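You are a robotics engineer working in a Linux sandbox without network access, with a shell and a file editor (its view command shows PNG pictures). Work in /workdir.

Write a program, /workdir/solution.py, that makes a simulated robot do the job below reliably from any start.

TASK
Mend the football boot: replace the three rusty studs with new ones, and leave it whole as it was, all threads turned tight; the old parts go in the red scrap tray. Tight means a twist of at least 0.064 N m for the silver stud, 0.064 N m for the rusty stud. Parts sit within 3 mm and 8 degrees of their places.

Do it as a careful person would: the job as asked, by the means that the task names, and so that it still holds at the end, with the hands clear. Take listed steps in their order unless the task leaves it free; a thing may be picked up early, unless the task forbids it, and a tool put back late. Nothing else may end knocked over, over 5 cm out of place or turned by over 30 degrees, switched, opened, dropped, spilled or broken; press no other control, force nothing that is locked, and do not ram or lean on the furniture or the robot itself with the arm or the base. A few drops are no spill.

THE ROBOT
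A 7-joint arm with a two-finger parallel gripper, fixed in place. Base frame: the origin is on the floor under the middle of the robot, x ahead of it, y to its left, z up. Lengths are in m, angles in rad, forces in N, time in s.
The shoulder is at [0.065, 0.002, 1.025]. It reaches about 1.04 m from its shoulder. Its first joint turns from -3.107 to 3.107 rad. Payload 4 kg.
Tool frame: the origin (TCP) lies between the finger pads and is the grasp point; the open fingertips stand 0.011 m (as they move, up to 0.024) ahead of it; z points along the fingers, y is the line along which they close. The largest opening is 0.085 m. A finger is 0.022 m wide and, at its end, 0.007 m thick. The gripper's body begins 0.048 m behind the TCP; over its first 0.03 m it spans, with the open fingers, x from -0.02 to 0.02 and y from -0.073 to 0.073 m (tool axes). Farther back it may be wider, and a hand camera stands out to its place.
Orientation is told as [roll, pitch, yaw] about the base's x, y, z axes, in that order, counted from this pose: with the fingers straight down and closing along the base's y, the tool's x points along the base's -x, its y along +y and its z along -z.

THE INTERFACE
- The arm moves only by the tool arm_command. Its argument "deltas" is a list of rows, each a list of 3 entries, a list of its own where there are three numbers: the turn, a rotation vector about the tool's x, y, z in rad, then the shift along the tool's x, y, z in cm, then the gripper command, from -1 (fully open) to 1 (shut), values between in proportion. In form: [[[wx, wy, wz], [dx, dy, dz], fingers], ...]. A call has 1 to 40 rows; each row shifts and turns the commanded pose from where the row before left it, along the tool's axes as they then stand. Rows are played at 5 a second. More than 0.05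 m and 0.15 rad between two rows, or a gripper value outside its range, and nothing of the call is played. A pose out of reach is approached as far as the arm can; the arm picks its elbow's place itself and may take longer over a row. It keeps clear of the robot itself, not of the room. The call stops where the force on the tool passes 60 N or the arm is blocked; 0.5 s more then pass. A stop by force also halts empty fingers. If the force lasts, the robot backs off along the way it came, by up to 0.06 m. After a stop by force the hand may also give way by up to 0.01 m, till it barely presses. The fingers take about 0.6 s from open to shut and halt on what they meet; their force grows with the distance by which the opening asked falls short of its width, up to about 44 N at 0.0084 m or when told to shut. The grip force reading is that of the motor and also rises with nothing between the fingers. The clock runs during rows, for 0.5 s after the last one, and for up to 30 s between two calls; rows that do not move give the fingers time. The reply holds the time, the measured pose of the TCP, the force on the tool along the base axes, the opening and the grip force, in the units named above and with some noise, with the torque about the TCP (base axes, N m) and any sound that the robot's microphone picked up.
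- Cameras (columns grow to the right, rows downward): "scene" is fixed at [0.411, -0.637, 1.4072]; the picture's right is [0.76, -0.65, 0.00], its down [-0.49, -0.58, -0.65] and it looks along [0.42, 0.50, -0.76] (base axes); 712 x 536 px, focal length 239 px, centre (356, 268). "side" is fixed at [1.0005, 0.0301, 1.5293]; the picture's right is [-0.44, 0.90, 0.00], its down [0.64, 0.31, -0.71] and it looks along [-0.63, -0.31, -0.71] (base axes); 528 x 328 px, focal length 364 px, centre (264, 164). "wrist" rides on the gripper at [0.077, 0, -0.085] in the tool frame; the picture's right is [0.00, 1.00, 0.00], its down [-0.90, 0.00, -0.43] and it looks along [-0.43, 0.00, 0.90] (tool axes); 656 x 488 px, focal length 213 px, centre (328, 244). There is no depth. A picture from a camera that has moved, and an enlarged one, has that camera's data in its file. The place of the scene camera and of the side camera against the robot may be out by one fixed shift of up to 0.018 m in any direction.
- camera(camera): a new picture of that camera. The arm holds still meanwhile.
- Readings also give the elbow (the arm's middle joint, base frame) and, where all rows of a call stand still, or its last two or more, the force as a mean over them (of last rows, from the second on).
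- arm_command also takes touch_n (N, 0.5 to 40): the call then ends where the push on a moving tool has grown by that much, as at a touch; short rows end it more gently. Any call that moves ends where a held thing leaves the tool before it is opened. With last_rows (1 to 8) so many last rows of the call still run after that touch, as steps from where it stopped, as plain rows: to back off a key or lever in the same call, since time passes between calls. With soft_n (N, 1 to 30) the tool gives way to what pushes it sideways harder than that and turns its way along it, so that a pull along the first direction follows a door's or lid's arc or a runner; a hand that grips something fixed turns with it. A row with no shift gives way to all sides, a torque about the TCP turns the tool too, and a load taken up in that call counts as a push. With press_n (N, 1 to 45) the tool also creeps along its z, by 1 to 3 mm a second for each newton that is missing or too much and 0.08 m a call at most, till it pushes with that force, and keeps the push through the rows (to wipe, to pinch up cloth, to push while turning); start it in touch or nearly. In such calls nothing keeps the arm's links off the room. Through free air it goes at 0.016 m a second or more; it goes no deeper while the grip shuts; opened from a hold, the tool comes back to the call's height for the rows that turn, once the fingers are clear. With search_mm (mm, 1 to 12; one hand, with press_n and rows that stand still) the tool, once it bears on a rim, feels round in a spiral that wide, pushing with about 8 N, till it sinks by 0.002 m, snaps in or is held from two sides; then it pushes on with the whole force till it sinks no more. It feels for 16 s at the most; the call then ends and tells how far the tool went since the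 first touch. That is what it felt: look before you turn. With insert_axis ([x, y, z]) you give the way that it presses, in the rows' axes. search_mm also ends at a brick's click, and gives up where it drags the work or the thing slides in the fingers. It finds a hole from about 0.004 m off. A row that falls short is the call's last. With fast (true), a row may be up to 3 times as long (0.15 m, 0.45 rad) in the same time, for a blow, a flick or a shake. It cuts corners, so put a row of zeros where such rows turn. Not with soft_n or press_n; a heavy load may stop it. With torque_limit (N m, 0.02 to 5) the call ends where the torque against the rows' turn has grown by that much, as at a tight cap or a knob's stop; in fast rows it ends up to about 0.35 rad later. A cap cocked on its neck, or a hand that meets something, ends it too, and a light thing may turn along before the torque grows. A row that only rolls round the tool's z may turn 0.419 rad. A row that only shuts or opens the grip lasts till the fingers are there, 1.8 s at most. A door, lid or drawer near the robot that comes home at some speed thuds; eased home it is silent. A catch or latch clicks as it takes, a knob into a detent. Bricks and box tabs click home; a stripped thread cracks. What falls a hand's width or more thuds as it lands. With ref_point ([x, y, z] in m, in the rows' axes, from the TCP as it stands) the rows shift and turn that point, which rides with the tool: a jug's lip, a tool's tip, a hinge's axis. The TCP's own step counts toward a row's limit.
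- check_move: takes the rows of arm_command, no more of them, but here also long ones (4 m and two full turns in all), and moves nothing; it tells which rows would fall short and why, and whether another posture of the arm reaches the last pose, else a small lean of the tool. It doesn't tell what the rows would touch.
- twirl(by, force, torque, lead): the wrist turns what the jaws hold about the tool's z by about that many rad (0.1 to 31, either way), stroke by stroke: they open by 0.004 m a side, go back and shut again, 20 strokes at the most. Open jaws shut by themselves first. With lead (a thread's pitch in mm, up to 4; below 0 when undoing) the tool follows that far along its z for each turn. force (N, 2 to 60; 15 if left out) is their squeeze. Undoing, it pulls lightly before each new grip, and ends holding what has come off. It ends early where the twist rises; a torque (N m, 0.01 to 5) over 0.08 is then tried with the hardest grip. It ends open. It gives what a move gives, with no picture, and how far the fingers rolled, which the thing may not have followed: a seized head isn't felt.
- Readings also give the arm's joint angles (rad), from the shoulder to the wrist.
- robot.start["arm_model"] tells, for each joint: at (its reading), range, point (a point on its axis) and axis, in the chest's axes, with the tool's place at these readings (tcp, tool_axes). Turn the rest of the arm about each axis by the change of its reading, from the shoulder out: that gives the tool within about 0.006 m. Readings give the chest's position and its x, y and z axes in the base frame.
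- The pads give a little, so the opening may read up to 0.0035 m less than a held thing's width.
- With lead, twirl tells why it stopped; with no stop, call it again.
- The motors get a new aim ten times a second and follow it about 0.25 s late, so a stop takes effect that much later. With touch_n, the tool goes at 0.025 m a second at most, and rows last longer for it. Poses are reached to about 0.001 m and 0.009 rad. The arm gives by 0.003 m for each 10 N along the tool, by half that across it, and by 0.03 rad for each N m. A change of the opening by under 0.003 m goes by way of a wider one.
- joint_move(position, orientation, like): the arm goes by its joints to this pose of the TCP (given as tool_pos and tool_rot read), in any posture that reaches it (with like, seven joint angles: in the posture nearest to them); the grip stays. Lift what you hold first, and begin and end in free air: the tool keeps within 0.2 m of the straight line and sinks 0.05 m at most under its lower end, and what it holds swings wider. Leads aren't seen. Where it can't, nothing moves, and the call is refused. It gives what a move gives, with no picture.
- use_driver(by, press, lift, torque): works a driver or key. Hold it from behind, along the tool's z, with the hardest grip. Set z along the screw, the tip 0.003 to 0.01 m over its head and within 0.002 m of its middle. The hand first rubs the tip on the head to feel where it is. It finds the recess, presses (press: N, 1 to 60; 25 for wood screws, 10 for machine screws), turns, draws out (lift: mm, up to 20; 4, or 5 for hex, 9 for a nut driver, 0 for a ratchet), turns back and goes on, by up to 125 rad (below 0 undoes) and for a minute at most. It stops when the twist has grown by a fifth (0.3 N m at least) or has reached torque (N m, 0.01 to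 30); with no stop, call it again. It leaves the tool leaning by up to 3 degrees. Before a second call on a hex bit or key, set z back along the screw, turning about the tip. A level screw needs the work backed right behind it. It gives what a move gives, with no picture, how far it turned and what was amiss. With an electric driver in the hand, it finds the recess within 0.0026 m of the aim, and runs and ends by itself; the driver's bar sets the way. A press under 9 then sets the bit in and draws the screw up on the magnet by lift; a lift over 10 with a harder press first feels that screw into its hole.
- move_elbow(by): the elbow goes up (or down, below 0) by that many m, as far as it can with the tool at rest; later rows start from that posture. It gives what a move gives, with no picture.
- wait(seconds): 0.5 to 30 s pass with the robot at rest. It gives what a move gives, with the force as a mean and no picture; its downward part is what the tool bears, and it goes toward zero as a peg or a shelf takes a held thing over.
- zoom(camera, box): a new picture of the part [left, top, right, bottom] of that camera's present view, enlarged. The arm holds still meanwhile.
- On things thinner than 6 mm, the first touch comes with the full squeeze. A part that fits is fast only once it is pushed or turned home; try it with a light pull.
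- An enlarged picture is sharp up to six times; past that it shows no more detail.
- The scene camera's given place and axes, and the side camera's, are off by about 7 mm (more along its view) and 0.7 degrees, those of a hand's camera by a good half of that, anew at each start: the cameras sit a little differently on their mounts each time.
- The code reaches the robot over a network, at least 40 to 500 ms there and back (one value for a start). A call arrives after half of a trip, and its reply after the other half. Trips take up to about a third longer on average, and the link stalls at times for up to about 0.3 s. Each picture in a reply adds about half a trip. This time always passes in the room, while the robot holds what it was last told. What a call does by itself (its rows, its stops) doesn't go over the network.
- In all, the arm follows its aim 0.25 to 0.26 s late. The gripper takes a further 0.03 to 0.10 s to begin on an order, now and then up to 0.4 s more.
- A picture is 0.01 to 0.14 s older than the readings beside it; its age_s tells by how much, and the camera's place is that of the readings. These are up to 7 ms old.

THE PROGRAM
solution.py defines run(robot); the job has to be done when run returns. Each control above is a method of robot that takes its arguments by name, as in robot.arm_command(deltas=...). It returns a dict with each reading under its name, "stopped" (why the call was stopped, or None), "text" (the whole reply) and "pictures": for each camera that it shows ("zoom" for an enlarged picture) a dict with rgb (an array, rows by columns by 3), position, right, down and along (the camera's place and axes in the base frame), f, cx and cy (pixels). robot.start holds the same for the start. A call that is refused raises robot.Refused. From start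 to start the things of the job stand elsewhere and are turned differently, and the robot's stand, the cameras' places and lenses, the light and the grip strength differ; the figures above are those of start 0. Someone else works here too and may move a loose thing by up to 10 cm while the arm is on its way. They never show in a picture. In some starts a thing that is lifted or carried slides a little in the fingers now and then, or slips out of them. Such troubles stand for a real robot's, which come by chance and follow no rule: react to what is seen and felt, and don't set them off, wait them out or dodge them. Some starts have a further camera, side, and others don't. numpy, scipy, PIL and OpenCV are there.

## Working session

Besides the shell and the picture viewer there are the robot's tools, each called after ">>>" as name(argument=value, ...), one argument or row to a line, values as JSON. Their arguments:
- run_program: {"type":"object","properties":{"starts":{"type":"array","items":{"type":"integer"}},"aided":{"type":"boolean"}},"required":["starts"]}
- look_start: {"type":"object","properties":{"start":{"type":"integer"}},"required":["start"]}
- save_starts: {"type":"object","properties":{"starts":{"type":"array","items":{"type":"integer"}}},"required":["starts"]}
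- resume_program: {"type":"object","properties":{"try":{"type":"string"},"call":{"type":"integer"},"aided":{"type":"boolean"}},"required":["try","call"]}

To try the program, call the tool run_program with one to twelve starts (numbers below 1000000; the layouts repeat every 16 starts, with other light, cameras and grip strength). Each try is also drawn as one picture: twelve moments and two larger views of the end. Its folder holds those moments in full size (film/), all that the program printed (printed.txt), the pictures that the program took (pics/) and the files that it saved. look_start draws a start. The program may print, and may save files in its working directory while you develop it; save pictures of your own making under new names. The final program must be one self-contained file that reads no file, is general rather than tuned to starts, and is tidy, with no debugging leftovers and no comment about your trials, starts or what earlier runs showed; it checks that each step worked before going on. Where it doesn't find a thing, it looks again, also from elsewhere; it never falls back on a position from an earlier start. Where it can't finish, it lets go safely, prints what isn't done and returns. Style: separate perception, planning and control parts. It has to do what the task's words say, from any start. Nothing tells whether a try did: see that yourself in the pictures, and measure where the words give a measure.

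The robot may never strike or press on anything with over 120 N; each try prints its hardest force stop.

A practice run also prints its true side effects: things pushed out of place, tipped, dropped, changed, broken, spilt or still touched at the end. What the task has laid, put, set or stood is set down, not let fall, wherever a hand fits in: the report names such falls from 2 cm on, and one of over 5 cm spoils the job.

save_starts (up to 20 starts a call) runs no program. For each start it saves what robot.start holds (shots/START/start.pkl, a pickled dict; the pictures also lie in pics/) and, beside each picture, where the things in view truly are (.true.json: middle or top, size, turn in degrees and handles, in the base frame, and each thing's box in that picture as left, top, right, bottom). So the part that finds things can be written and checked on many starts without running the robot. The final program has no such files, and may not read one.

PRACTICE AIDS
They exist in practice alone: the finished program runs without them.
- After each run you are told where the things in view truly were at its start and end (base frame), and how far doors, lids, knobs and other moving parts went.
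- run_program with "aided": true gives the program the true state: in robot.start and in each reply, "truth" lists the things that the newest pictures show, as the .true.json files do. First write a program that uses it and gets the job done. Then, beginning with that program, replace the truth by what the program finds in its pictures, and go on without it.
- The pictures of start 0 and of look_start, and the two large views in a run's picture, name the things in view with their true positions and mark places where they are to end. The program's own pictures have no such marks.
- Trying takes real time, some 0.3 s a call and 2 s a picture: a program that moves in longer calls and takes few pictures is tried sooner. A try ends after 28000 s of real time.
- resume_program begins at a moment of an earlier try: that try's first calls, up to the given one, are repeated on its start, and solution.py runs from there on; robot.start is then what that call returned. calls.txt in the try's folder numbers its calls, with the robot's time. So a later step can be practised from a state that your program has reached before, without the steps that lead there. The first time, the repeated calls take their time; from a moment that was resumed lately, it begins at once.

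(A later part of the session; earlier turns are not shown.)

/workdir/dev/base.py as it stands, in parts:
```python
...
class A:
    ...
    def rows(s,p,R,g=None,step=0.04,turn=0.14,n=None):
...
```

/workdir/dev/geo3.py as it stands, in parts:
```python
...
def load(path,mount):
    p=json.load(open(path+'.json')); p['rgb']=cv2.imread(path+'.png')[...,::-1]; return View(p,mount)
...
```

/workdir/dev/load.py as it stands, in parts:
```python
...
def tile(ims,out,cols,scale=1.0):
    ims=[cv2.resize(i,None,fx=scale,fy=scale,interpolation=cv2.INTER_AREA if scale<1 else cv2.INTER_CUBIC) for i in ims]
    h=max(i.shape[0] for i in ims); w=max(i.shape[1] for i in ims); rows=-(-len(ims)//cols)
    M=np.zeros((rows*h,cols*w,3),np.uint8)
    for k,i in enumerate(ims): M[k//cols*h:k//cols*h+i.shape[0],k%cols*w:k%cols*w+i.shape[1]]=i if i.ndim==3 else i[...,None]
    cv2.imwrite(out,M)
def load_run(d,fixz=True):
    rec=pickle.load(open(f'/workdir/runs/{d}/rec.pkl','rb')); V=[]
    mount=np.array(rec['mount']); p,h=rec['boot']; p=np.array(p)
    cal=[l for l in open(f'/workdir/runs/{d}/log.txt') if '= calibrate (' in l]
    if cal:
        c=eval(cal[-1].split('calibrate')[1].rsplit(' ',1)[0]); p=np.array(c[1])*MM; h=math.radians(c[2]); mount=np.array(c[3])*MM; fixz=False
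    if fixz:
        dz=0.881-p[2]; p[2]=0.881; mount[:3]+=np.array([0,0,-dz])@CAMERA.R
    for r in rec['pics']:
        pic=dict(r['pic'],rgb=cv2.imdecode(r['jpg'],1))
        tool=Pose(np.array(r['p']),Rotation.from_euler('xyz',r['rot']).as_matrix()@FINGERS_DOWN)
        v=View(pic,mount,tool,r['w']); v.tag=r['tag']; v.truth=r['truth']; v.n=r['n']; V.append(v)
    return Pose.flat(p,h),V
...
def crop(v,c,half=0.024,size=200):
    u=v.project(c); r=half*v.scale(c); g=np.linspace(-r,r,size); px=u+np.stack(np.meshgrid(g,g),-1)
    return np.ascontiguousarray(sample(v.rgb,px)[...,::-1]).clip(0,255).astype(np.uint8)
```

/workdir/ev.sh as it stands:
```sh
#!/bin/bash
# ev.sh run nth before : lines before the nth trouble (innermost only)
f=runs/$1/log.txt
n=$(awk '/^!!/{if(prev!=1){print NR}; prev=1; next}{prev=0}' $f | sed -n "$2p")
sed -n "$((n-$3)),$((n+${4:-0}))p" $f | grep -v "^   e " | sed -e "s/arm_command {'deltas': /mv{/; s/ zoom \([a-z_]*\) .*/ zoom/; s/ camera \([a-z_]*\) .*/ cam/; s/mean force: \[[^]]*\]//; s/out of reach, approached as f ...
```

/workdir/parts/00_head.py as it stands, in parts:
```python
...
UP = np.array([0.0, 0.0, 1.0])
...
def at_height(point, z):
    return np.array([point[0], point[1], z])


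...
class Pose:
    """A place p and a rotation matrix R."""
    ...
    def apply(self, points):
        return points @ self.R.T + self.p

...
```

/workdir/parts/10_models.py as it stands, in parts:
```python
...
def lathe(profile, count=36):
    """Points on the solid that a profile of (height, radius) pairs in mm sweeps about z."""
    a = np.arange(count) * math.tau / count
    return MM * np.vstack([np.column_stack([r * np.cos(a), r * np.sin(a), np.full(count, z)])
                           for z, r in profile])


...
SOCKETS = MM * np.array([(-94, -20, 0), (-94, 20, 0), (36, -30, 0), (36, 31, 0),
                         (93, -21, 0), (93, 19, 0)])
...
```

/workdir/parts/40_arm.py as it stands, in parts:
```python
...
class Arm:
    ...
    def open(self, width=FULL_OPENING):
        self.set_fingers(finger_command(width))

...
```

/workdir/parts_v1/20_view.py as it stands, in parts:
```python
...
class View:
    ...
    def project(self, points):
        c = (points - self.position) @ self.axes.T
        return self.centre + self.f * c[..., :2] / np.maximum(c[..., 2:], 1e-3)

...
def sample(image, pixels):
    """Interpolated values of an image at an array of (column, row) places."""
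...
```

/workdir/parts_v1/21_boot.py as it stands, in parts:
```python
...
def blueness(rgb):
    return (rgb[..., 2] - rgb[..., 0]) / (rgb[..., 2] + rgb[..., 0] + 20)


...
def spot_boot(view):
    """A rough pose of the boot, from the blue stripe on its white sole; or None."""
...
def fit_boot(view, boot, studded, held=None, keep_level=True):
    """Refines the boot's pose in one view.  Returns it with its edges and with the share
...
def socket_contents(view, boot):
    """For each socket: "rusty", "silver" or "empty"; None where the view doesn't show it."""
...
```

>>> run_program(
  starts=[33,34,36,37,40,42,43,44,45,47,48,57],
  aided=true,
)

```text
start 33: the program ran to its end; ended at 1680 s after 384 calls; force stops 0; side effects: none; picture: runs/016_start33/film.png
truly, at the start (base frame, m): silver stud middle [0.141, -0.636, 0.752], turned -165.0 degrees; silver stud middle [0.196, -0.647, 0.766], turned 128.0 degrees; silver stud middle [0.317, -0.563, 0.766], turned 121.0 degrees; silver stud middle [0.368, -0.472, 0.887], turned -135.0 degrees; silver stud middle [0.473, -0.312, 0.887], turned -135.0 degrees; silver stud middle [0.501, -0.34, 0.887], turned -135.0 degrees; rusty stud middle [0.374, -0.397, 0.887], turned -135.0 degrees; rusty stud middle [0.417, -0.44, 0.887], turned -135.0 degrees; rusty stud middle [0.34, -0.443, 0.887], turned -135.0 degrees; scrap tray top [0.587, -0.198, 0.758], turned -135.0 degrees; football boot middle [0.421, -0.392, 0.817], turned -135.0 degrees; boot kit board middle [0.407, -0.378, 0.752], turned -135.0 degrees
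truly, at the end (base frame, m): silver stud middle [0.33, -0.426, 0.887], turned -107.0 degrees; silver stud middle [0.367, -0.381, 0.887], turned 85.0 degrees; silver stud middle [0.407, -0.427, 0.887], turned 140.0 degrees; silver stud middle [0.357, -0.456, 0.887], turned -137.0 degrees; silver stud middle [0.471, -0.303, 0.887], turned -135.0 degrees; silver stud middle [0.498, -0.333, 0.887], turned -138.0 degrees; rusty stud middle [0.589, -0.199, 0.77], turned 123.0 degrees; rusty stud middle [0.566, -0.221, 0.77], turned 149.0 degrees; rusty stud middle [0.611, -0.176, 0.77], turned -178.0 degrees; scrap tray top [0.587, -0.198, 0.758], turned -135.0 degrees; football boot middle [0.414, -0.38, 0.817], turned -139.0 degrees; boot kit board middle [0.407, -0.378, 0.752], turned -135.0 degrees; red scrap tray middle [0.587, -0.198, 0.768], turned -135.0 degrees
The boot is mended.

start 34: the program ran to its end; ended at 1624 s after 420 calls; force stops 0; side effects: none; picture: runs/016_start34/film.png
truly, at the start (base frame, m): silver stud middle [0.744, 0.089, 0.766], turned -10.0 degrees; silver stud middle [0.64, -0.389, 0.752], turned -88.0 degrees; silver stud middle [0.498, -0.049, 0.766], turned 60.0 degrees; silver stud middle [0.644, -0.073, 0.887], turned -90.0 degrees; silver stud middle [0.605, 0.114, 0.887], turned -90.0 degrees; silver stud middle [0.645, 0.114, 0.887], turned -90.0 degrees; rusty stud middle [0.595, -0.016, 0.887], turned -90.0 degrees; rusty stud middle [0.656, -0.016, 0.887], turned -90.0 degrees; rusty stud middle [0.604, -0.073, 0.887], turned -90.0 degrees; scrap tray top [0.605, 0.275, 0.758], turned -90.0 degrees; football boot middle [0.625, 0.02, 0.817], turned -90.0 degrees; boot kit board middle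 [0.605, 0.02, 0.752], turned -90.0 degrees
truly, at the end (base frame, m): silver stud middle [0.64, -0.015, 0.887], turned -41.0 degrees; silver stud middle [0.579, -0.011, 0.887], turned -75.0 degrees; silver stud middle [0.584, -0.068, 0.887], turned -177.0 degrees; silver stud middle [0.624, -0.071, 0.887], turned -90.0 degrees; silver stud middle [0.597, 0.118, 0.887], turned -90.0 degrees; silver stud middle [0.637, 0.116, 0.887], turned -93.0 degrees; rusty stud middle [0.607, 0.276, 0.77], turned 144.0 degrees; rusty stud middle [0.606, 0.31, 0.77], turned -165.0 degrees; rusty stud middle [0.605, 0.244, 0.77], turned -155.0 degrees; scrap tray top [0.605, 0.275, 0.758], turned -90.0 degrees; football boot middle [0.611, 0.023, 0.817], turned -94.0 degrees; boot kit board middle [0.605, 0.02, 0.752], turned -90.0 degrees; red scrap tray middle [0.605, 0.275, 0.768], turned -90.0 degrees
The boot is mended.

start 36: the program ran to its end; ended at 3681 s after 1437 calls; force stops 0; side effects: none; picture: runs/016_start36/film.png
truly, at the start (base frame, m): silver stud middle [0.474, -0.338, 0.766], turned 71.0 degrees; silver stud middle [0.383, -0.403, 0.766], turned 138.0 degrees; silver stud middle [0.325, -0.649, 0.766], turned 92.0 degrees; silver stud middle [0.474, -0.507, 0.887], turned -135.0 degrees; silver stud middle [0.579, -0.347, 0.887], turned -135.0 degrees; silver stud middle [0.607, -0.375, 0.887], turned -135.0 degrees; rusty stud middle [0.48, -0.432, 0.887], turned -135.0 degrees; rusty stud middle [0.523, -0.475, 0.887], turned -135.0 degrees; rusty stud middle [0.446, -0.479, 0.887], turned -135.0 degrees; scrap tray top [0.693, -0.233, 0.758], turned -135.0 degrees; football boot middle [0.527, -0.428, 0.817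], turned -135.0 degrees; boot kit board middle [0.513, -0.414, 0.752], turned -135.0 degrees
truly, at the end (base frame, m): silver stud middle [0.439, -0.467, 0.887], turned -81.0 degrees; silver stud middle [0.329, -0.455, 0.764], turned 132.0 degrees; silver stud middle [0.516, -0.467, 0.887], turned 91.0 degrees; silver stud middle [0.466, -0.497, 0.887], turned -135.0 degrees; silver stud middle [0.578, -0.342, 0.887], turned -137.0 degrees; silver stud middle [0.605, -0.371, 0.887], turned -138.0 degrees; rusty stud middle [0.693, -0.234, 0.77], turned -105.0 degrees; rusty stud middle [0.716, -0.21, 0.77], turned -106.0 degrees; rusty stud middle [0.671, -0.256, 0.77], turned -61.0 degrees; scrap tray top [0.693, -0.234, 0.758], turned -135.0 degrees; football boot middle [0.522, -0.42, 0.817], turned -138.0 degrees; boot kit board middle [0.513, -0.414, 0.752], turned -135.0 degrees; red scrap tray middle [0.693, -0.234, 0.768], turned -135.0 degrees
fetch: a stud is no longer where it was seen
fetch: no new stud is to be found
fetch: no new stud is to be found
fetch: no new stud is to be found
Not done - empty sockets: 1

start 37: the program ran to its end; ended at 1730 s after 493 calls; force stops 0; side effects: boot old1 was dropped, not set down; picture: runs/016_start37/film.png
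truly, at the start (base frame, m): silver stud middle [0.409, -0.474, 0.766], turned 8.0 degrees; silver stud middle [0.132, -0.704, 0.749], turned 136.0 degrees; silver stud middle [0.178, -0.395, 0.766], turned -79.0 degrees; silver stud middle [0.298, -0.472, 0.887], turned -135.0 degrees; silver stud middle [0.402, -0.312, 0.887], turned -135.0 degrees; silver stud middle [0.431, -0.34, 0.887], turned -135.0 degrees; rusty stud middle [0.303, -0.397, 0.887], turned -135.0 degrees; rusty stud middle [0.346, -0.44, 0.887], turned -135.0 degrees; rusty stud middle [0.269, -0.443, 0.887], turned -135.0 degrees; scrap tray top [0.516, -0.198, 0.758], turned -135.0 degrees; red scrap tray middle [0.516, -0.198, 0.768], turned -135.0 degrees; football boot middle [0.35, -0.392, 0.817], turned -135.0 degrees
truly, at the end (base frame, m): silver stud middle [0.259, -0.425, 0.887], turned -16.0 degrees; silver stud middle [0.296, -0.381, 0.887], turned 88.0 degrees; silver stud middle [0.336, -0.427, 0.887], turned -72.0 degrees; silver stud middle [0.285, -0.455, 0.887], turned -138.0 degrees; silver stud middle [0.4, -0.303, 0.887], turned -138.0 degrees; silver stud middle [0.427, -0.333, 0.887], turned -138.0 degrees; rusty stud middle [0.517, -0.217, 0.767], turned 177.0 degrees; rusty stud middle [0.544, -0.182, 0.767], turned -135.0 degrees; rusty stud middle [0.504, -0.187, 0.77], turned 135.0 degrees; scrap tray top [0.516, -0.198, 0.758], turned -135.0 degrees; football boot middle [0.343, -0.38, 0.817], turned -139.0 degrees; boot kit board middle [0.336, -0.378, 0.752], turned -135.0 degrees; red scrap tray middle [0.516, -0.198, 0.768], turned -135.0 degrees
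scrap: a move was stopped: stopped in row 11: the held thing left the tool; the commanded pose is now the measured one
set in: something is in the way on the board
set in: something is in the way on the board
set in: something is in the way on the board
set in: something is in the way on the board
The boot is mended.

start 40: the program ran to its end; ended at 1652 s after 376 calls; force stops 0; side effects: none; picture: runs/016_start40/film.png
truly, at the start (base frame, m): silver stud middle [0.356, -0.347, 0.766], turned 166.0 degrees; silver stud middle [0.462, -0.288, 0.766], turned 2.0 degrees; silver stud middle [0.349, -0.586, 0.766], turned 159.0 degrees; silver stud middle [0.439, -0.472, 0.887], turned -135.0 degrees; silver stud middle [0.544, -0.312, 0.887], turned -135.0 degrees; silver stud middle [0.572, -0.34, 0.887], turned -135.0 degrees; rusty stud middle [0.445, -0.397, 0.887], turned -135.0 degrees; rusty stud middle [0.488, -0.44, 0.887], turned -135.0 degrees; rusty stud middle [0.411, -0.443, 0.887], turned -135.0 degrees; scrap tray top [0.658, -0.198, 0.758], turned -135.0 degrees; football boot middle [0.491, -0.392, 0.817], turned -135.0 degrees; boot kit board middle [0.477, -0.378, 0.752], turned -135.0 degrees
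truly, at the end (base frame, m): silver stud middle [0.401, -0.427, 0.887], turned -72.0 degrees; silver stud middle [0.478, -0.428, 0.887], turned -165.0 degrees; silver stud middle [0.438, -0.382, 0.887], turned -178.0 degrees; silver stud middle [0.428, -0.457, 0.887], turned -135.0 degrees; silver stud middle [0.542, -0.304, 0.887], turned -138.0 degrees; silver stud middle [0.569, -0.334, 0.887], turned -138.0 degrees; rusty stud middle [0.658, -0.198, 0.77], turned 95.0 degrees; rusty stud middle [0.68, -0.176, 0.77], turned -66.0 degrees; rusty stud middle [0.635, -0.221, 0.77], turned 158.0 degrees; scrap tray top [0.658, -0.198, 0.758], turned -135.0 degrees; football boot middle [0.485, -0.381, 0.817], turned -139.0 degrees; boot kit board middle [0.477, -0.378, 0.752], turned -135.0 degrees; red scrap tray middle [0.658, -0.198, 0.768], turned -135.0 degrees
The boot is mended.

start 42: the program ran to its end; ended at 1326 s after 401 calls; force stops 0; side effects: none; picture: runs/016_start42/film.png
truly, at the start (base frame, m): silver stud middle [0.291, -0.562, 0.766], turned -62.0 degrees; silver stud middle [0.588, -0.496, 0.766], turned -77.0 degrees; silver stud middle [0.279, -0.498, 0.766], turned -163.0 degrees; silver stud middle [0.439, -0.542, 0.887], turned -135.0 degrees; silver stud middle [0.544, -0.382, 0.887], turned -135.0 degrees; silver stud middle [0.572, -0.411, 0.887], turned -135.0 degrees; rusty stud middle [0.445, -0.467, 0.887], turned -135.0 degrees; rusty stud middle [0.488, -0.51, 0.887], turned -135.0 degrees; rusty stud middle [0.411, -0.514, 0.887], turned -135.0 degrees; scrap tray top [0.658, -0.269, 0.758], turned -135.0 degrees
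truly, at the end (base frame, m): silver stud middle [0.302, -0.734, 0.766], turned -59.0 degrees; silver stud middle [0.481, -0.501, 0.887], turned -88.0 degrees; silver stud middle [0.244, -0.555, 0.766], turned 99.0 degrees; silver stud middle [0.431, -0.531, 0.887], turned -138.0 degrees; silver stud middle [0.543, -0.376, 0.887], turned -138.0 degrees; silver stud middle [0.57, -0.406, 0.887], turned -138.0 degrees; rusty stud middle [0.659, -0.27, 0.77], turned -141.0 degrees; rusty stud middle [0.682, -0.245, 0.77], turned -112.0 degrees; rusty stud middle [0.637, -0.291, 0.77], turned -55.0 degrees; scrap tray top [0.658, -0.269, 0.758], turned -135.0 degrees; black heel top piece middle [0.248, -0.823, 0.759], turned -45.0 degrees; orange heel lift middle [0.187, -0.877, 0.758], turned -45.0 degrees; left-foot cork filler middle [0.323, -0.898, 0.757], turned -45.0 degrees; cream heel lift middle [0.244, -0.934, 0.758], turned -45.0 degrees; left-foot parts board middle [0.261, -0.977, 0.747], turned -135.0 degrees; red heel lift middle [0.304, -0.994, 0.758], turned -45.0 degrees
set in: a move was stopped: stopped in row 1: the held thing left the tool; the commanded pose is now the measured one
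fetch: a stud is no longer where it was seen
set in: something is in the way on the board
set in: something is in the way on the board
set in: something is in the way on the board
set in: something is in the way on the board
set in: something is in the way on the board
set in: something is in the way on the board
set in: something is in the way on the board
let go: something is in the way on the board
Not done - empty sockets: 2; studs not found tight: 3

start 43: the program ran to its end; ended at 1658 s after 382 calls; force stops 0; side effects: none; picture: runs/016_start43/film.png
truly, at the start (base frame, m): silver stud middle [0.38, -0.58, 0.766], turned -135.0 degrees; silver stud middle [0.438, -0.304, 0.766], turned 47.0 degrees; silver stud middle [0.224, -0.603, 0.752], turned -85.0 degrees; silver stud middle [0.474, -0.436, 0.887], turned -135.0 degrees; silver stud middle [0.579, -0.276, 0.887], turned -135.0 degrees; silver stud middle [0.607, -0.305, 0.887], turned -135.0 degrees; rusty stud middle [0.48, -0.361, 0.887], turned -135.0 degrees; rusty stud middle [0.523, -0.404, 0.887], turned -135.0 degrees; rusty stud middle [0.446, -0.408, 0.887], turned -135.0 degrees; scrap tray top [0.693, -0.163, 0.758], turned -135.0 degrees; football boot middle [0.527, -0.357, 0.817], turned -135.0 degrees; boot kit board middle [0.513, -0.343, 0.752], turned -135.0 degrees
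truly, at the end (base frame, m): silver stud middle [0.435, -0.39, 0.887], turned -134.0 degrees; silver stud middle [0.512, -0.391, 0.887], turned -120.0 degrees; silver stud middle [0.472, -0.345, 0.887], turned -8.0 degrees; silver stud middle [0.461, -0.42, 0.887], turned -139.0 degrees; silver stud middle [0.577, -0.268, 0.887], turned -138.0 degrees; silver stud middle [0.603, -0.298, 0.887], turned -138.0 degrees; rusty stud middle [0.694, -0.164, 0.77], turned 79.0 degrees; rusty stud middle [0.719, -0.14, 0.77], turned -69.0 degrees; rusty stud middle [0.672, -0.185, 0.77], turned 154.0 degrees; scrap tray top [0.693, -0.163, 0.758], turned -135.0 degrees; football boot middle [0.519, -0.344, 0.817], turned -139.0 degrees; boot kit board middle [0.513, -0.343, 0.752], turned -135.0 degrees; red scrap tray middle [0.693, -0.163, 0.768], turned -135.0 degrees
The boot is mended.

start 44: the program ran to its end; ended at 1574 s after 370 calls; force stops 0; side effects: none; picture: runs/016_start44/film.png
truly, at the start (base frame, m): silver stud middle [0.342, -0.225, 0.766], turned -154.0 degrees; silver stud middle [0.146, -0.438, 0.766], turned 56.0 degrees; silver stud middle [0.208, -0.624, 0.766], turned -7.0 degrees; silver stud middle [0.333, -0.436, 0.887], turned -135.0 degrees; silver stud middle [0.438, -0.276, 0.887], turned -135.0 degrees; silver stud middle [0.466, -0.305, 0.887], turned -135.0 degrees; rusty stud middle [0.339, -0.361, 0.887], turned -135.0 degrees; rusty stud middle [0.382, -0.404, 0.887], turned -135.0 degrees; rusty stud middle [0.305, -0.408, 0.887], turned -135.0 degrees; scrap tray top [0.45, -0.475, 0.758], turned -136.0 degrees; football boot middle [0.385, -0.357, 0.817], turned -135.0 degrees; boot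 kit board middle [0.371, -0.343, 0.752], turned -135.0 degrees
truly, at the end (base frame, m): silver stud middle [0.372, -0.392, 0.887], turned 146.0 degrees; silver stud middle [0.331, -0.346, 0.887], turned 86.0 degrees; silver stud middle [0.294, -0.39, 0.887], turned 14.0 degrees; silver stud middle [0.321, -0.42, 0.887], turned -137.0 degrees; silver stud middle [0.436, -0.268, 0.887], turned -137.0 degrees; silver stud middle [0.462, -0.298, 0.887], turned -138.0 degrees; rusty stud middle [0.45, -0.476, 0.77], turned 118.0 degrees; rusty stud middle [0.473, -0.453, 0.77], turned -179.0 degrees; rusty stud middle [0.426, -0.498, 0.77], turned 30.0 degrees; scrap tray top [0.45, -0.475, 0.758], turned -136.0 degrees; football boot middle [0.378, -0.345, 0.817], turned -139.0 degrees; boot kit board middle [0.371, -0.343, 0.752], turned -135.0 degrees; red scrap tray middle [0.45, -0.475, 0.768], turned -136.0 degrees
The boot is mended.

start 45: the program ran to its end; ended at 1667 s after 404 calls; force stops 0; side effects: none; picture: runs/016_start45/film.png
truly, at the start (base frame, m): silver stud middle [0.383, -0.473, 0.766], turned -83.0 degrees; silver stud middle [0.276, -0.568, 0.766], turned 17.0 degrees; silver stud middle [0.263, -0.67, 0.766], turned -154.0 degrees; silver stud middle [0.474, -0.578, 0.887], turned -135.0 degrees; silver stud middle [0.579, -0.418, 0.887], turned -135.0 degrees; silver stud middle [0.607, -0.446, 0.887], turned -135.0 degrees; rusty stud middle [0.48, -0.503, 0.887], turned -135.0 degrees; rusty stud middle [0.523, -0.546, 0.887], turned -135.0 degrees; rusty stud middle [0.446, -0.549, 0.887], turned -135.0 degrees; scrap tray top [0.693, -0.304, 0.758], turned -135.0 degrees
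truly, at the end (base frame, m): silver stud middle [0.508, -0.526, 0.887], turned -7.0 degrees; silver stud middle [0.47, -0.478, 0.887], turned 59.0 degrees; silver stud middle [0.431, -0.521, 0.887], turned -105.0 degrees; silver stud middle [0.456, -0.552, 0.887], turned -140.0 degrees; silver stud middle [0.577, -0.404, 0.887], turned -137.0 degrees; silver stud middle [0.602, -0.435, 0.887], turned -138.0 degrees; rusty stud middle [0.695, -0.305, 0.77], turned -168.0 degrees; rusty stud middle [0.717, -0.281, 0.77], turned -90.0 degrees; rusty stud middle [0.671, -0.327, 0.77], turned -90.0 degrees; scrap tray top [0.693, -0.304, 0.758], turned -135.0 degrees; football boot middle [0.517, -0.479, 0.817], turned -141.0 degrees; boot kit board middle [0.513, -0.484, 0.752], turned -135.0 degrees; red scrap tray middle [0.693, -0.304, 0.768], turned -135.0 degrees
set in: there was nothing to set the stud on
The boot is mended.

start 47: the program ran to its end; ended at 1678 s after 393 calls; force stops 0; side effects: none; picture: runs/016_start47/film.png
truly, at the start (base frame, m): silver stud middle [0.35, -0.306, 0.766], turned 178.0 degrees; silver stud middle [0.419, -0.513, 0.766], turned -56.0 degrees; silver stud middle [0.225, -0.455, 0.766], turned -161.0 degrees; silver stud middle [0.474, -0.365, 0.887], turned -135.0 degrees; silver stud middle [0.579, -0.206, 0.887], turned -135.0 degrees; silver stud middle [0.607, -0.234, 0.887], turned -135.0 degrees; rusty stud middle [0.48, -0.29, 0.887], turned -135.0 degrees; rusty stud middle [0.523, -0.334, 0.887], turned -135.0 degrees; rusty stud middle [0.446, -0.337, 0.887], turned -135.0 degrees; scrap tray top [0.693, -0.092, 0.758], turned -135.0 degrees; football boot middle [0.527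, -0.286, 0.817], turned -135.0 degrees
truly, at the end (base frame, m): silver stud middle [0.512, -0.317, 0.887], turned -61.0 degrees; silver stud middle [0.434, -0.315, 0.887], turned -39.0 degrees; silver stud middle [0.472, -0.271, 0.887], turned -86.0 degrees; silver stud middle [0.46, -0.345, 0.887], turned -137.0 degrees; silver stud middle [0.577, -0.194, 0.887], turned -138.0 degrees; silver stud middle [0.603, -0.225, 0.887], turned -139.0 degrees; rusty stud middle [0.695, -0.093, 0.77], turned 108.0 degrees; rusty stud middle [0.671, -0.113, 0.77], turned 146.0 degrees; rusty stud middle [0.716, -0.068, 0.77], turned 169.0 degrees; scrap tray top [0.693, -0.092, 0.758], turned -135.0 degrees; football boot middle [0.519, -0.271, 0.817], turned -140.0 degrees; boot kit board middle [0.513, -0.272, 0.752], turned -135.0 degrees; red scrap tray middle [0.693, -0.092, 0.768], turned -135.0 degrees
The boot is mended.

start 48: the program ran to its end; ended at 4096 s after 1774 calls; force stops 0; side effects: boot old0 on the floor; picture: runs/016_start48/film.png
truly, at the start (base frame, m): silver stud middle [0.374, -0.445, 0.766], turned 108.0 degrees; silver stud middle [0.619, -0.474, 0.766], turned -111.0 degrees; silver stud middle [0.416, -0.664, 0.766], turned 81.0 degrees; silver stud middle [0.474, -0.507, 0.887], turned -135.0 degrees; silver stud middle [0.579, -0.347, 0.887], turned -135.0 degrees; silver stud middle [0.607, -0.375, 0.887], turned -135.0 degrees; rusty stud middle [0.48, -0.432, 0.887], turned -135.0 degrees; rusty stud middle [0.523, -0.475, 0.887], turned -135.0 degrees; rusty stud middle [0.446, -0.479, 0.887], turned -135.0 degrees; scrap tray top [0.693, -0.233, 0.758], turned -135.0 degrees; football boot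 middle [0.527, -0.428, 0.817], turned -135.0 degrees
truly, at the end (base frame, m): silver stud middle [0.516, -0.467, 0.887], turned -116.0 degrees; silver stud middle [0.439, -0.466, 0.887], turned -118.0 degrees; silver stud middle [0.475, -0.421, 0.887], turned 92.0 degrees; silver stud middle [0.466, -0.496, 0.887], turned -137.0 degrees; silver stud middle [0.578, -0.341, 0.887], turned -135.0 degrees; silver stud middle [0.605, -0.371, 0.887], turned -138.0 degrees; rusty stud middle [-0.273, 1.053, 0.01], turned -84.0 degrees; rusty stud middle [0.694, -0.233, 0.77], turned -117.0 degrees; rusty stud middle [0.67, -0.256, 0.77], turned 150.0 degrees; scrap tray top [0.693, -0.233, 0.758], turned -135.0 degrees; football boot middle [0.522, -0.419, 0.817], turned -138.0 degrees; boot kit board middle [0.513, -0.414, 0.752], turned -135.0 degrees; red scrap tray middle [0.693, -0.233, 0.768], turned -135.0 degrees
scrap: a move was stopped: stopped in row 9: the held thing left the tool; the commanded pose is now the measured one
retrieve: a rusty stud is not to be found
retrieve: a rusty stud is not to be found
retrieve: a rusty stud is not to be found
retrieve: a rusty stud is not to be found
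retrieve: a rusty stud is not to be found
retrieve: a rusty stud is not to be found
retrieve: a rusty stud is not to be found
retrieve: a rusty stud is not to be found
retrieve: a rusty stud is not to be found
Not done - old studs not seen in the tray: 1

start 57: the program ran to its end; ended at 1645 s after 427 calls; force stops 0; side effects: none; picture: runs/016_start57/film.png
truly, at the start (base frame, m): silver stud middle [0.409, -0.663, 0.766], turned -37.0 degrees; silver stud middle [0.25, -0.707, 0.752], turned -66.0 degrees; silver stud middle [0.196, -0.624, 0.752], turned 150.0 degrees; silver stud middle [0.474, -0.507, 0.887], turned -135.0 degrees; silver stud middle [0.579, -0.347, 0.887], turned -135.0 degrees; silver stud middle [0.607, -0.375, 0.887], turned -135.0 degrees; rusty stud middle [0.48, -0.432, 0.887], turned -135.0 degrees; rusty stud middle [0.523, -0.475, 0.887], turned -135.0 degrees; rusty stud middle [0.446, -0.479, 0.887], turned -135.0 degrees; scrap tray top [0.693, -0.233, 0.758], turned -135.0 degrees
truly, at the end (base frame, m): silver stud middle [0.511, -0.459, 0.887], turned -39.0 degrees; silver stud middle [0.472, -0.412, 0.887], turned -5.0 degrees; silver stud middle [0.434, -0.456, 0.887], turned -136.0 degrees; silver stud middle [0.46, -0.487, 0.887], turned -139.0 degrees; silver stud middle [0.578, -0.336, 0.887], turned -140.0 degrees; silver stud middle [0.603, -0.367, 0.887], turned -140.0 degrees; rusty stud middle [0.695, -0.233, 0.77], turned -119.0 degrees; rusty stud middle [0.717, -0.211, 0.77], turned -107.0 degrees; rusty stud middle [0.672, -0.255, 0.77], turned -60.0 degrees; scrap tray top [0.693, -0.233, 0.758], turned -135.0 degrees; football boot middle [0.519, -0.412, 0.817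], turned -140.0 degrees; boot kit board middle [0.513, -0.414, 0.752], turned -135.0 degrees; red scrap tray middle [0.693, -0.233, 0.768], turned -135.0 degrees
The boot is mended.
```

```bash
cd /workdir; echo 37; ./ev.sh 016_start37 1 12 14; echo; echo 48; ./ev.sh 016_start48 1 14 3;  echo; echo 42; ./ev.sh 016_start42 1 12 3
```

```text
37
>> look_at_tray []
146 mv{10} t 578.2 [0.4472 -0.1654 0.9729] [0.0 -0.003 2.735] w 0.018 F [-0.3 -0.5 -0.3] q [0.41 0.585 1.288 1.719 -0.583 1.295 0.599] 
147 cam
148 mv{3} t 579.6 [0.4461 -0.1684 0.9714] [-0.002 -0.002 2.733] w 0.018 F [0.2 0.8 -1.0] q [0.398 0.585 1.283 1.721 -0.585 1.29 0.606] 
149 zoom
  = fit_loose 1 views 0.81 [517.0 -200.4 768.5] tilt 0.0 true r d=[-0.0 -0.4 -1.5] tilt 0 0.6s
  = scrap_in_tray [[-0.6 -2.0]] 0.7s
  = plan_placement ('as held' [538.6 -176.0 758.5] np.float64(3.93)) 2.1s
150 mv{17} t 585.4 [0.5153 -0.1744 0.9699] [0.0 0.0 -2.648] w 0.0 F [-0.3 0.4 -0.6] q [0.204 0.616 0.972 1.494 -0.518 1.304 1.311] heard: thud ; stopped in row 11: the held thing left the tool
!! scrap a move was stopped: stopped in row 11: the held thing left the tool
>> recover []
151 mv{2} t 586.6 [0.5153 -0.1744 0.9699] [0.0 0.0 -2.648] w 0.0301 F [0.4 -0.4 0.0] q [0.206 0.616 0.972 1.494 -0.518 1.304 1.311] 
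>> retrieve []
>> look_at_tray []
152 mv{10} t 589.3 [0.4467 -0.1663 0.9708] [-0.002 0.007 2.733] w 0.0301 F [-0.9 0.2 0.3] q [0.412 0.578 1.286 1.733 -0.585 1.276 0.6] 
153 cam
154 mv{2} t 590.5 [0.4455 -0.1677 0.9706] [0.004 -0.004 2.726] w 0.0301 F [-0.4 -0.5 -0.4] q [0.405 0.585 1.283 1.724 -0.579 1.286 0.593] 
155 zoom
  = fit_loose 1 views 0.74 [516.7 -217.9 765.4] tilt 90.0 true r d=[-0.3 -0.9 -1.6] tilt 90 1.0s
  = fit_loose 1 views 0.77 [543.3 -182.2 768.6] tilt 90.0 true r d=[-0.7 -0.2 1.6] tilt 90 0.8s
  = scrap_in_tray [[-13.1 -14.1] [30.9 -7.7]] 1.8s
>> unscrew [4]

48
76 twirl {'by': -24.0 'force': 30 'lead': -0.8} t 317.4 [0.4793 -0.4312 0.9146] [-0.002 -0.004 -0.801] w 0.0187 F [-0.7 -1.3 -0.1] q [-0.962 0.827 -0.358 1.072 0.276 1.281 2.974] fingers rolled: -9.425 ; strokes: 4 ; stopped: it has come off its thread and is still held
77 mv{2} t 318.5 [0.4792 -0.4312 0.9144] [-0.002 -0.004 -0.801] w 0.0187 F [-0.8 0.8 0.0] q [-0.962 0.827 -0.358 1.073 0.276 1.281 2.974] 
78 mv{4} t 319.9 [0.4785 -0.4308 0.946] [-0.002 -0.004 -0.801] w 0.0187 F [0.2 0.1 -0.1] q [-0.96 0.803 -0.365 1.018 0.267 1.36 2.985] 
79 mv{9} t 323.1 [0.4791 -0.4303 0.9448] [0.003 0.002 2.503] w 0.0187 F [-0.5 0.1 -1.5] q [-0.337 0.993 1.239 1.058 -0.913 1.599 0.667] 
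>> measure_hold []
80 zoom
  = fit_held 0.68 p [-0.5 -0.0 23.4] was [0.0 0.0 23.4] slant 0.006 was 0.000 [478.7 -430.0 927.4] tilt 0.5 true r d=[-0.3 1.0 -0.6] tilt 1 0.8s
>> scrap []
>> look_at_tray []
81 mv{9} t 327.2 [0.6214 -0.206 0.971] [0.004 -0.002 2.792] w 0.0 F [0.4 -0.1 -0.3] q [0.094 0.962 1.234 1.005 -0.885 1.649 0.482] heard: thud thud thud thud ; stopped in row 9: the held thing left the tool
!! look_at_tray a move was stopped: stopped in row 9: the held thing left the tool
!! scrap a move was stopped: stopped in row 9: the held thing left the tool
>> recover []
82 mv{2} t 328.6 [0.6214 -0.2062 0.9708] [0.004 -0.004 2.792] w 0.0299 F [-0.3 0.3 -0.2] q [0.094 0.962 1.232 1.005 -0.885 1.649 0.482] 

42
278 zoom
  = fit_held 0.72 p [5.9 -0.0 22.6] was [6.6 -0.0 22.3] slant 0.009 was 0.003 [290.7 -561.7 798.4] tilt 0.4 true s d=[-0.3 0.3 0.4] tilt 1 0.9s
>> bring_new []
>> look_at_boot []
279 mv{12} t 1122.2 [0.4613 -0.3825 0.9748] [-0.004 -0.002 1.925] w 0.0079 F [-0.4 -0.3 1.0] q [-0.892 0.653 -0.243 1.182 0.147 1.323 -0.555] heard: thud
280 cam
281 zoom
  = fit_boot 0.97 n 306 moved [0.1 0.2 0.0] -0.03 at [486.9 -454.7 881.9] 0.1s
  = plan_placement ('upright' [404.1 -501.9 881.9] np.float64(2.09)) 0.1s
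282 mv{6} t 1123.4 [0.4616 -0.3823 0.9745] [-0.004 -0.002 1.923] w 0.0002 F [-0.6 -0.6 0.3] q [-0.89 0.653 -0.243 1.182 0.147 1.323 -0.557] stopped in row 1: the held thing left the tool
!! bring_new a move was stopped: stopped in row 1: the held thing left the tool
>> recover []
283 mv{2} t 1124.6 [0.4615 -0.3822 0.9744] [-0.004 -0.002 1.923] w 0.0301 F [-1.0 -0.4 -0.4] q [-0.89 0.653 -0.243 1.182 0.147 1.323 -0.557] 
>> fetch []
```

```bash
cd /workdir && ./ev.sh 016_start42 3 26 0 | cut -c1-230; echo; ./ev.sh 016_start37 2 20 0 | cut -c1-230; grep -h "= lower" runs/016_start3[37]/log.txt | tr '\n' ' '
```

```text
345 mv{1} t 1236.8 [0.5126 -0.2379 0.7983] [0.002 0.899 1.309] w 0.0301 F [0.3 0.4 0.1] q [0.094 0.986 0.173 1.606 0.869 1.038 -2.459] 
346 mv{1} t 1237.5 [0.5135 -0.2389 0.7999] [0.004 0.899 1.309] w 0.0301 F [-0.2 0.7 0.2] q [0.093 0.984 0.173 1.602 0.869 1.04 -2.456] 
347 arm_command {T 'deltas': 9} t 1239.9 [0.5072 -0.2657 0.7807] [0.002 0.899 1.309] w 0.0301 F [-0.9 0.3 -0.4] q [0.059 1.019 0.201 1.618 0.902 0.97 -2.471] 
348 mv{2} t 1241.1 [0.5072 -0.2655 0.7807] [0.002 0.899 1.317] w 0.0188 F [0.1 -1.0 -0.1] q [0.061 1.016 0.202 1.627 0.909 0.962 -2.475] 
349 mv{4} t 1242.5 [0.5112 -0.2535 0.8112] [0.002 0.899 1.317] w 0.0188 F [-0.2 -0.5 -1.1] q [0.079 0.956 0.194 1.621 0.88 1.018 -2.426] 
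>> measure_hold []
350 zoom
  = fit_held 0.58 p [-4.8 -0.0 21.2] was [-4.3 0.0 21.2] slant 0.675 was 0.672 [509.3 -260.9 794.3] tilt 90.2 true s d=[0.3 0.1 -0.7] tilt 90 0.6s
>> bring_new []
>> set_aside []
  = plan_placement ('upright' [512.9 -258.4 754.9] np.float64(0.26)) 0.1s
351 mv{24} t 1248.9 [0.4957 -0.2647 0.8074] [-0.007 -0.676 0.271] w 0.0188 F [-0.1 -0.7 -0.1] q [-1.464 0.955 -0.862 1.998 0.298 0.136 -2.199] 
>> measure_hold []
352 zoom
  = fit_held 0.62 p [-6.3 -0.0 21.4] was [-4.8 -0.0 21.2] slant 0.636 was 0.675 [513.2 -260.0 800.6] tilt 2.3 true s d=[1.2 0.0 0.6] tilt 2 0.5s
>> lower ['upright' [0.513 -0.258 0.755] 0.262]
353 arm_command {T 'deltas': 9} t 1252.2 [0.4964 -0.2624 0.78] [-0.004 -0.646 0.269] w 0.0188 F [0.2 -0.6 0.8] q [-1.401 0.981 -0.789 1.993 0.293 0.096 -2.192] stopped in row 9: TOUCH
354 arm_command {T 'deltas': 1} t 1253.5 [0.496 -0.2626 0.78] [0.002 -0.636 0.256] w 0.0188 F [0.6 0.2 0.4] q [-1.393 0.972 -0.78 1.993 0.284 0.099 -2.201] stopped in row 1: TOUCH
  = lower 5.6 0.0s
!! set_aside something is in the way on the board

>> measure_hold []
360 zoom
  = fit_held 0.70 p [-5.6 -0.0 22.1] was [-4.3 0.0 21.3] slant 0.667 was 0.670 [157.9 -653.2 799.1] tilt 0.2 true s d=[-1.1 -0.2 1.1] tilt 2 0.7s
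>> lower ['upright' [0.159 -0.654 0.755] 3.142]
361 arm_command {T 'deltas': 9} t 1371.4 [0.1762 -0.6544 0.7797] [0.004 -0.669 3.141] w 0.0185 F [-1.1 -0.6 1.3] q [-1.126 1.412 0.033 0.379 0.569 1.651 1.096] 
362 mv{1} t 1372.2 [0.1765 -0.6545 0.7796] [0.0 -0.67 -3.142] w 0.0185 F [-1.3 1.6 4.5] q [-1.126 1.419 0.033 0.363 0.569 1.66 1.101] 
363 mv{1} t 1373.0 [0.1765 -0.6545 0.7796] [0.002 -0.67 -3.142] w 0.0185 F [-1.6 2.8 4.8] q [-1.126 1.419 0.033 0.365 0.569 1.66 1.101] 
364 mv{1} t 1373.8 [0.1765 -0.6546 0.7796] [0.002 -0.67 -3.142] w 0.0185 F [-1.1 1.9 3.6] q [-1.126 1.419 0.033 0.365 0.569 1.66 1.101] 
365 mv{1} t 1374.8 [0.1767 -0.6546 0.7796] [0.002 -0.672 3.142] w 0.0185 F [-2.6 2.0 5.4] q [-1.126 1.419 0.035 0.363 0.569 1.66 1.1] 
366 arm_command {T 'deltas': 11} t 1376.3 [0.1769 -0.6534 0.7796] [0.003 -0.668 -3.141] w 0.0185 F [-0.9 -0.5 0.9] q [-1.124 1.408 0.033 0.387 0.567 1.648 1.093] stopped in row 5: TOUCH
367 arm_command {T 'deltas': 12} t 1377.6 [0.1767 -0.6535 0.7797] [-0.003 -0.661 -3.137] w 0.0185 F [-0.1 -0.6 0.8] q [-1.129 1.408 0.031 0.38 0.564 1.651 1.101] stopped in row 3: TOUCH
  = lower 5.3 0.1s
!! set_aside something is in the way on the board
  = lower -0.5 0.0s   = lower 0.5 0.0s   = lower -1.0 0.0s   = lower -1.1 0.0s   = lower -1.4 0.0s   = lower -0.7 0.0s   = lower -1.0 0.0s   = lower -0.8 0.0s   = lower -1.6 0.0s   = lower -1.7 0.0s   = lower -1.9 0.0s   = lower 5.3 0.1s   = lower 5.4 0.0s   = lower 5.5 0.0s   = lower 5.5 0.1s   = lower 2.4 0.0s   = lower -0.8 0.0s 
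```

```bash
cd /workdir && ./ev.sh 016_start36 1 4 60 | grep -v " mv{\| zoom$\| cam$" | cut -c1-200; ./ev.sh 016_start45 1 22 0 | cut -c1-200
```

```text
  = fit_again 0.00 moved [-3.1 3.7 0.0] [380.0 -399.5 767.0] tilt 0.0 true s d=[51.0 55.5 3.0] tilt 110 0.2s
!! pick_up a stud is no longer where it was seen
!! fetch a stud is no longer where it was seen
>> recover []
>> fetch []
>> search ['silver' 3 [0.383 -0.403 0.767]]
>> look_at_boot []
  = fit_boot 0.98 n 281 moved [1.7 1.4 0.0] 0.03 at [522.7 -421.6 881.6] 0.1s
>> inspect [[0.44 -0.47 0.882] '']
  = fit_loose 3 views 0.43 [440.2 -469.5 889.9] tilt 180.0 true s d=[-27.8 29.5 2.9] tilt 0 2.0s
>> survey ['' 'silver' [0.383 -0.403 0.767]]
  = survey 1 views 4 spots [330.3 -452.2] [476.7 -337.9] [229.8 -314.9] [306.0 -242.6] 0.2s
>> inspect [[0.33 -0.452 0.773] '']
  = fit_loose 3 views 0.40 [328.2 -455.4 764.2] tilt 95.8 true s d=[-0.8 -0.4 0.2] tilt 110 2.5s
>> inspect [[0.23 -0.315 0.773] '']
  = fit_loose 3 views 0.06 [242.8 -301.0 772.1] tilt 90.0 true s d=[-86.2 154.0 8.1] tilt 110 2.6s
>> inspect [[0.306 -0.243 0.773] '']
>> look_at_boot []
327 mv{12} t 1384.3 [0.4709 -0.42 0.9721] [0.005 0.002 2.22] w 0.0189 F [-0.8 0.7 -0.6] q [-0.988 0.766 -0.436 1.021 0.307 1.41 -0.309] 
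328 cam
329 zoom
  = fit_boot 0.96 n 284 moved [-0.6 -0.5 0.0] 0.02 at [517.4 -480.2 881.7] 0.1s
  = plan_placement ('upright' [470.6 -480.0 881.7] np.float64(2.36)) 0.1s
330 mv{4} t 1386.5 [0.4733 -0.4816 0.9437] [0.0 0.002 2.354] w 0.0189 F [0.7 0.5 0.7] q [-1.025 0.918 -0.469 0.819 0.37 1.468 -0.099] 
>> measure_hold []
331 zoom
  = fit_held 0.73 p [-1.9 -0.0 25.8] was [-1.7 0.0 23.7] slant 0.004 was 0.000 [472.0 -480.3 923.9] tilt 0.1 true s d=[0.0 0.7 0.9] tilt 2 0.5s
>> insert [2 2.356]
332 zoom
  = fit_boot 0.95 n 269 moved [-0.2 0.1 0.0] 0.03 at [517.2 -480.1 881.7] 0.1s
>> lower ['upright' [0.47 -0.48 0.882] 2.356]
333 arm_command {T 'deltas': 9} t 1390.0 [0.4721 -0.4813 0.9169] [0.0 -0.002 2.355] w 0.0189 F [-0.8 -0.5 -0.6] q [-1.033 0.932 -0.461 0.876 0.372 1.4 -0.108] 
334 arm_command {T 'deltas': 10} t 1392.8 [0.4715 -0.4816 0.9094] [0.002 -0.002 2.355] w 0.0185 F [-0.4 0.9 0.3] q [-1.035 0.937 -0.457 0.89 0.372 1.382 -0.11] stopped in row 10: TOUCH
335 arm_command {T 'deltas': 2} t 1393.8 [0.4714 -0.4816 0.9094] [-0.002 0.005 2.354] w 0.0185 F [0.4 0.6 2.5] q [-1.038 0.932 -0.459 0.904 0.37 1.368 -0.11] 
!! lower there was nothing to set the stud on
```

```bash
cd /workdir && cat > dev/t16.py <<'EOF'
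exec(open('/workdir/dev/load.py').read())
ims=[]
for d in sorted(glob.glob('/workdir/runs/016_start*')):
    d=os.path.basename(d); boot,V=load_run(d); rows=[]
    for v in V:
        if v.tag=='look_at_boot' and v.f>300:
            b,_,sh=fit_boot(v,boot,range(6))
            if sh<0.6: continue
            boot=b
            T=[np.array(t['centre']) for t in v.truth if 'stud' in t['name']]
            for k,s in enumerate(SOCKETS):
                filled=any(np.linalg.norm(t-boot.apply(s+0.006*UP))<0.008 for t in T)
                rim=v.project(boot.apply(s+lathe([(0,7)]))); bl=blueness(sample(v.rgb,rim))
                c=socket_contents(v,boot)[k]
                rows.append((filled,(bl>0.2).mean(),np.median(bl),c))
                if (c=='empty')==filled and len(ims)<16 and np.random.rand()<0.5: ims.append(crop(v,boot.apply(s),size=150))
    for f in (True,False):
        a=np.array([r[1:3] for r in rows if r[0]==f]); print(d[-2:],f,len(a),'share %.2f..%.2f'%(a[:,0].min(),a[:,0].max()),'med %.2f..%.2f'%(a[:,1].min(),a[:,1].max()),dict(collections.Counter(r[3] for r in rows if r[0]==f)),end=' | ')
    print()
if ims: tile(ims,'/workdir/v/a.png',8)
EOF
python3 dev/t16.py
```

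```text
bash:  4656 Killed                     python3 dev/t16.py
```

```bash
cd /workdir && python3 - <<'EOF'
p='dev/load.py'; s=open(p).read()
s=s.replace("def load_run(d,fixz=True):","def load_run(d,fixz=True,tags=None,ns=None):").replace("    for r in rec['pics']:\n","    for r in rec['pics']:\n        if (tags and r['tag'] not in tags) or (ns and not ns[0]<=r['n']<=ns[1]): continue\n")
open(p,'w').write(s)
EOF
sed -i "s/boot,V=load_run(d)/boot,V=load_run(d,tags=['look_at_boot'])/" dev/t16.py; python3 dev/t16.py; du -sh runs; df -h /workdir | tail -1; free -g | head -2
```

```text
33 True 9 share 0.00..0.69 med -0.06..0.33 {'silver': 6, None: 3} | 33 False 3 share 1.00..1.00 med 0.32..0.37 {'empty': 3} | 
34 True 4 share 0.00..0.00 med 0.02..0.03 {'silver': 3, None: 1} | 34 False 2 share 0.00..1.00 med -0.01..0.41 {'empty': 1, None: 1} | 
36 True 5 share 0.00..0.00 med -0.02..0.01 {None: 2, 'silver': 3} | 36 False 1 share 1.00..1.00 med 0.39..0.39 {'empty': 1} | 
4.3G	runs
/dev/vda        252G  5.7G   76G   8% /
               total        used        free      shared  buff/cache   available
Mem:               3           0           3           0           0           3Traceback (most recent call last):
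  File "/workdir/dev/t16.py", line 18, in <module>
    a=np.array([r[1:3] for r in rows if r[0]==f]); print(d[-2:],f,len(a),'share %.2f..%.2f'%(a[:,0].min(),a[:,0].max()),'med %.2f..%.2f'%(a[:,1].min(),a[:,1].max()),dict(collections.Counter(r[3] for r in rows if r[0]==f)),end=' | ')
                                                                                             ~^^^^^
IndexError: too many indices for array: array is 1-dimensional, but 2 were indexed
```

```bash
cd /workdir && python3 - <<'EOF'
p='dev/t16.py'; s=open(p).read()
s=s.replace("b,_,sh=fit_boot(v,boot,range(6))","r=spot_boot(v) or boot; b,_,sh=fit_boot(v,Pose(at_height(r.p,boot.p[2]),r.R),range(6))")
s=s.replace("                rows.append(","                if c is not None: rows.append(")
s=s.replace("if (c=='empty')==filled and len(ims)<16 and np.random.rand()<0.5","if c is not None and (c=='empty')==filled and len(ims)<16")
open(p,'w').write(s)
EOF
python3 dev/t16.py 2>&1 | cut -c1-230; ./ev.sh 016_start36 1 0 14 | tail -9 | cut -c1-200
```

```text
33 True 6 share 0.00..0.00 med -0.04..-0.03 {'silver': 6} | 33 False 3 share 1.00..1.00 med 0.32..0.37 {'empty': 3} | 
34 True 3 share 0.00..0.00 med 0.02..0.03 {'silver': 3} | 34 False 1 share 1.00..1.00 med 0.41..0.41 {'empty': 1} | 
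36 True 3 share 0.00..0.00 med -0.00..0.01 {'silver': 3} | 36 False 1 share 1.00..1.00 med 0.39..0.39 {'empty': 1} | 
37 True 3 share 0.00..0.00 med -0.01..-0.00 {'silver': 3} | 37 False 1 share 1.00..1.00 med 0.34..0.34 {'empty': 1} | 
40 True 3 share 0.00..0.00 med -0.03..-0.02 {'silver': 3} | 40 False 1 share 1.00..1.00 med 0.35..0.35 {'empty': 1} | 
Traceback (most recent call last):
  File "/workdir/dev/t16.py", line 18, in <module>
    a=np.array([r[1:3] for r in rows if r[0]==f]); print(d[-2:],f,len(a),'share %.2f..%.2f'%(a[:,0].min(),a[:,0].max()),'med %.2f..%.2f'%(a[:,1].min(),a[:,1].max()),dict(collections.Counter(r[3] for r in rows if r[0]==f)),end=' | 
                                                                                             ~^^^^^
IndexError: too many indices for array: array is 1-dimensional, but 2 were indexed
210 mv{4} t 922.3 [0.3824 -0.4018 0.8491] [-0.005 0.005 0.001] w 0.0298 F [0.4 0.5 -0.3] q [-0.206 1.201 1.55 1.573 -1.197 1.545 -1.368] 
>> fetch []
>> search ['silver' 3 [0.383 -0.403 0.767]]
>> look_at_boot []
211 mv{11} t 925.4 [0.6024 -0.4141 0.9755] [-0.037 -0.023 0.157] w 0.0298 F [-0.4 -0.2 -0.9] q [-0.421 1.148 1.449 0.469 -1.269 1.847 -2.073] 
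212 cam
213 zoom
  = fit_boot 0.98 n 281 moved [1.7 1.4 0.0] 0.03 at [522.7 -421.6 881.6] 0.1s
>> inspect [[0.44 -0.47 0.882] '']
```

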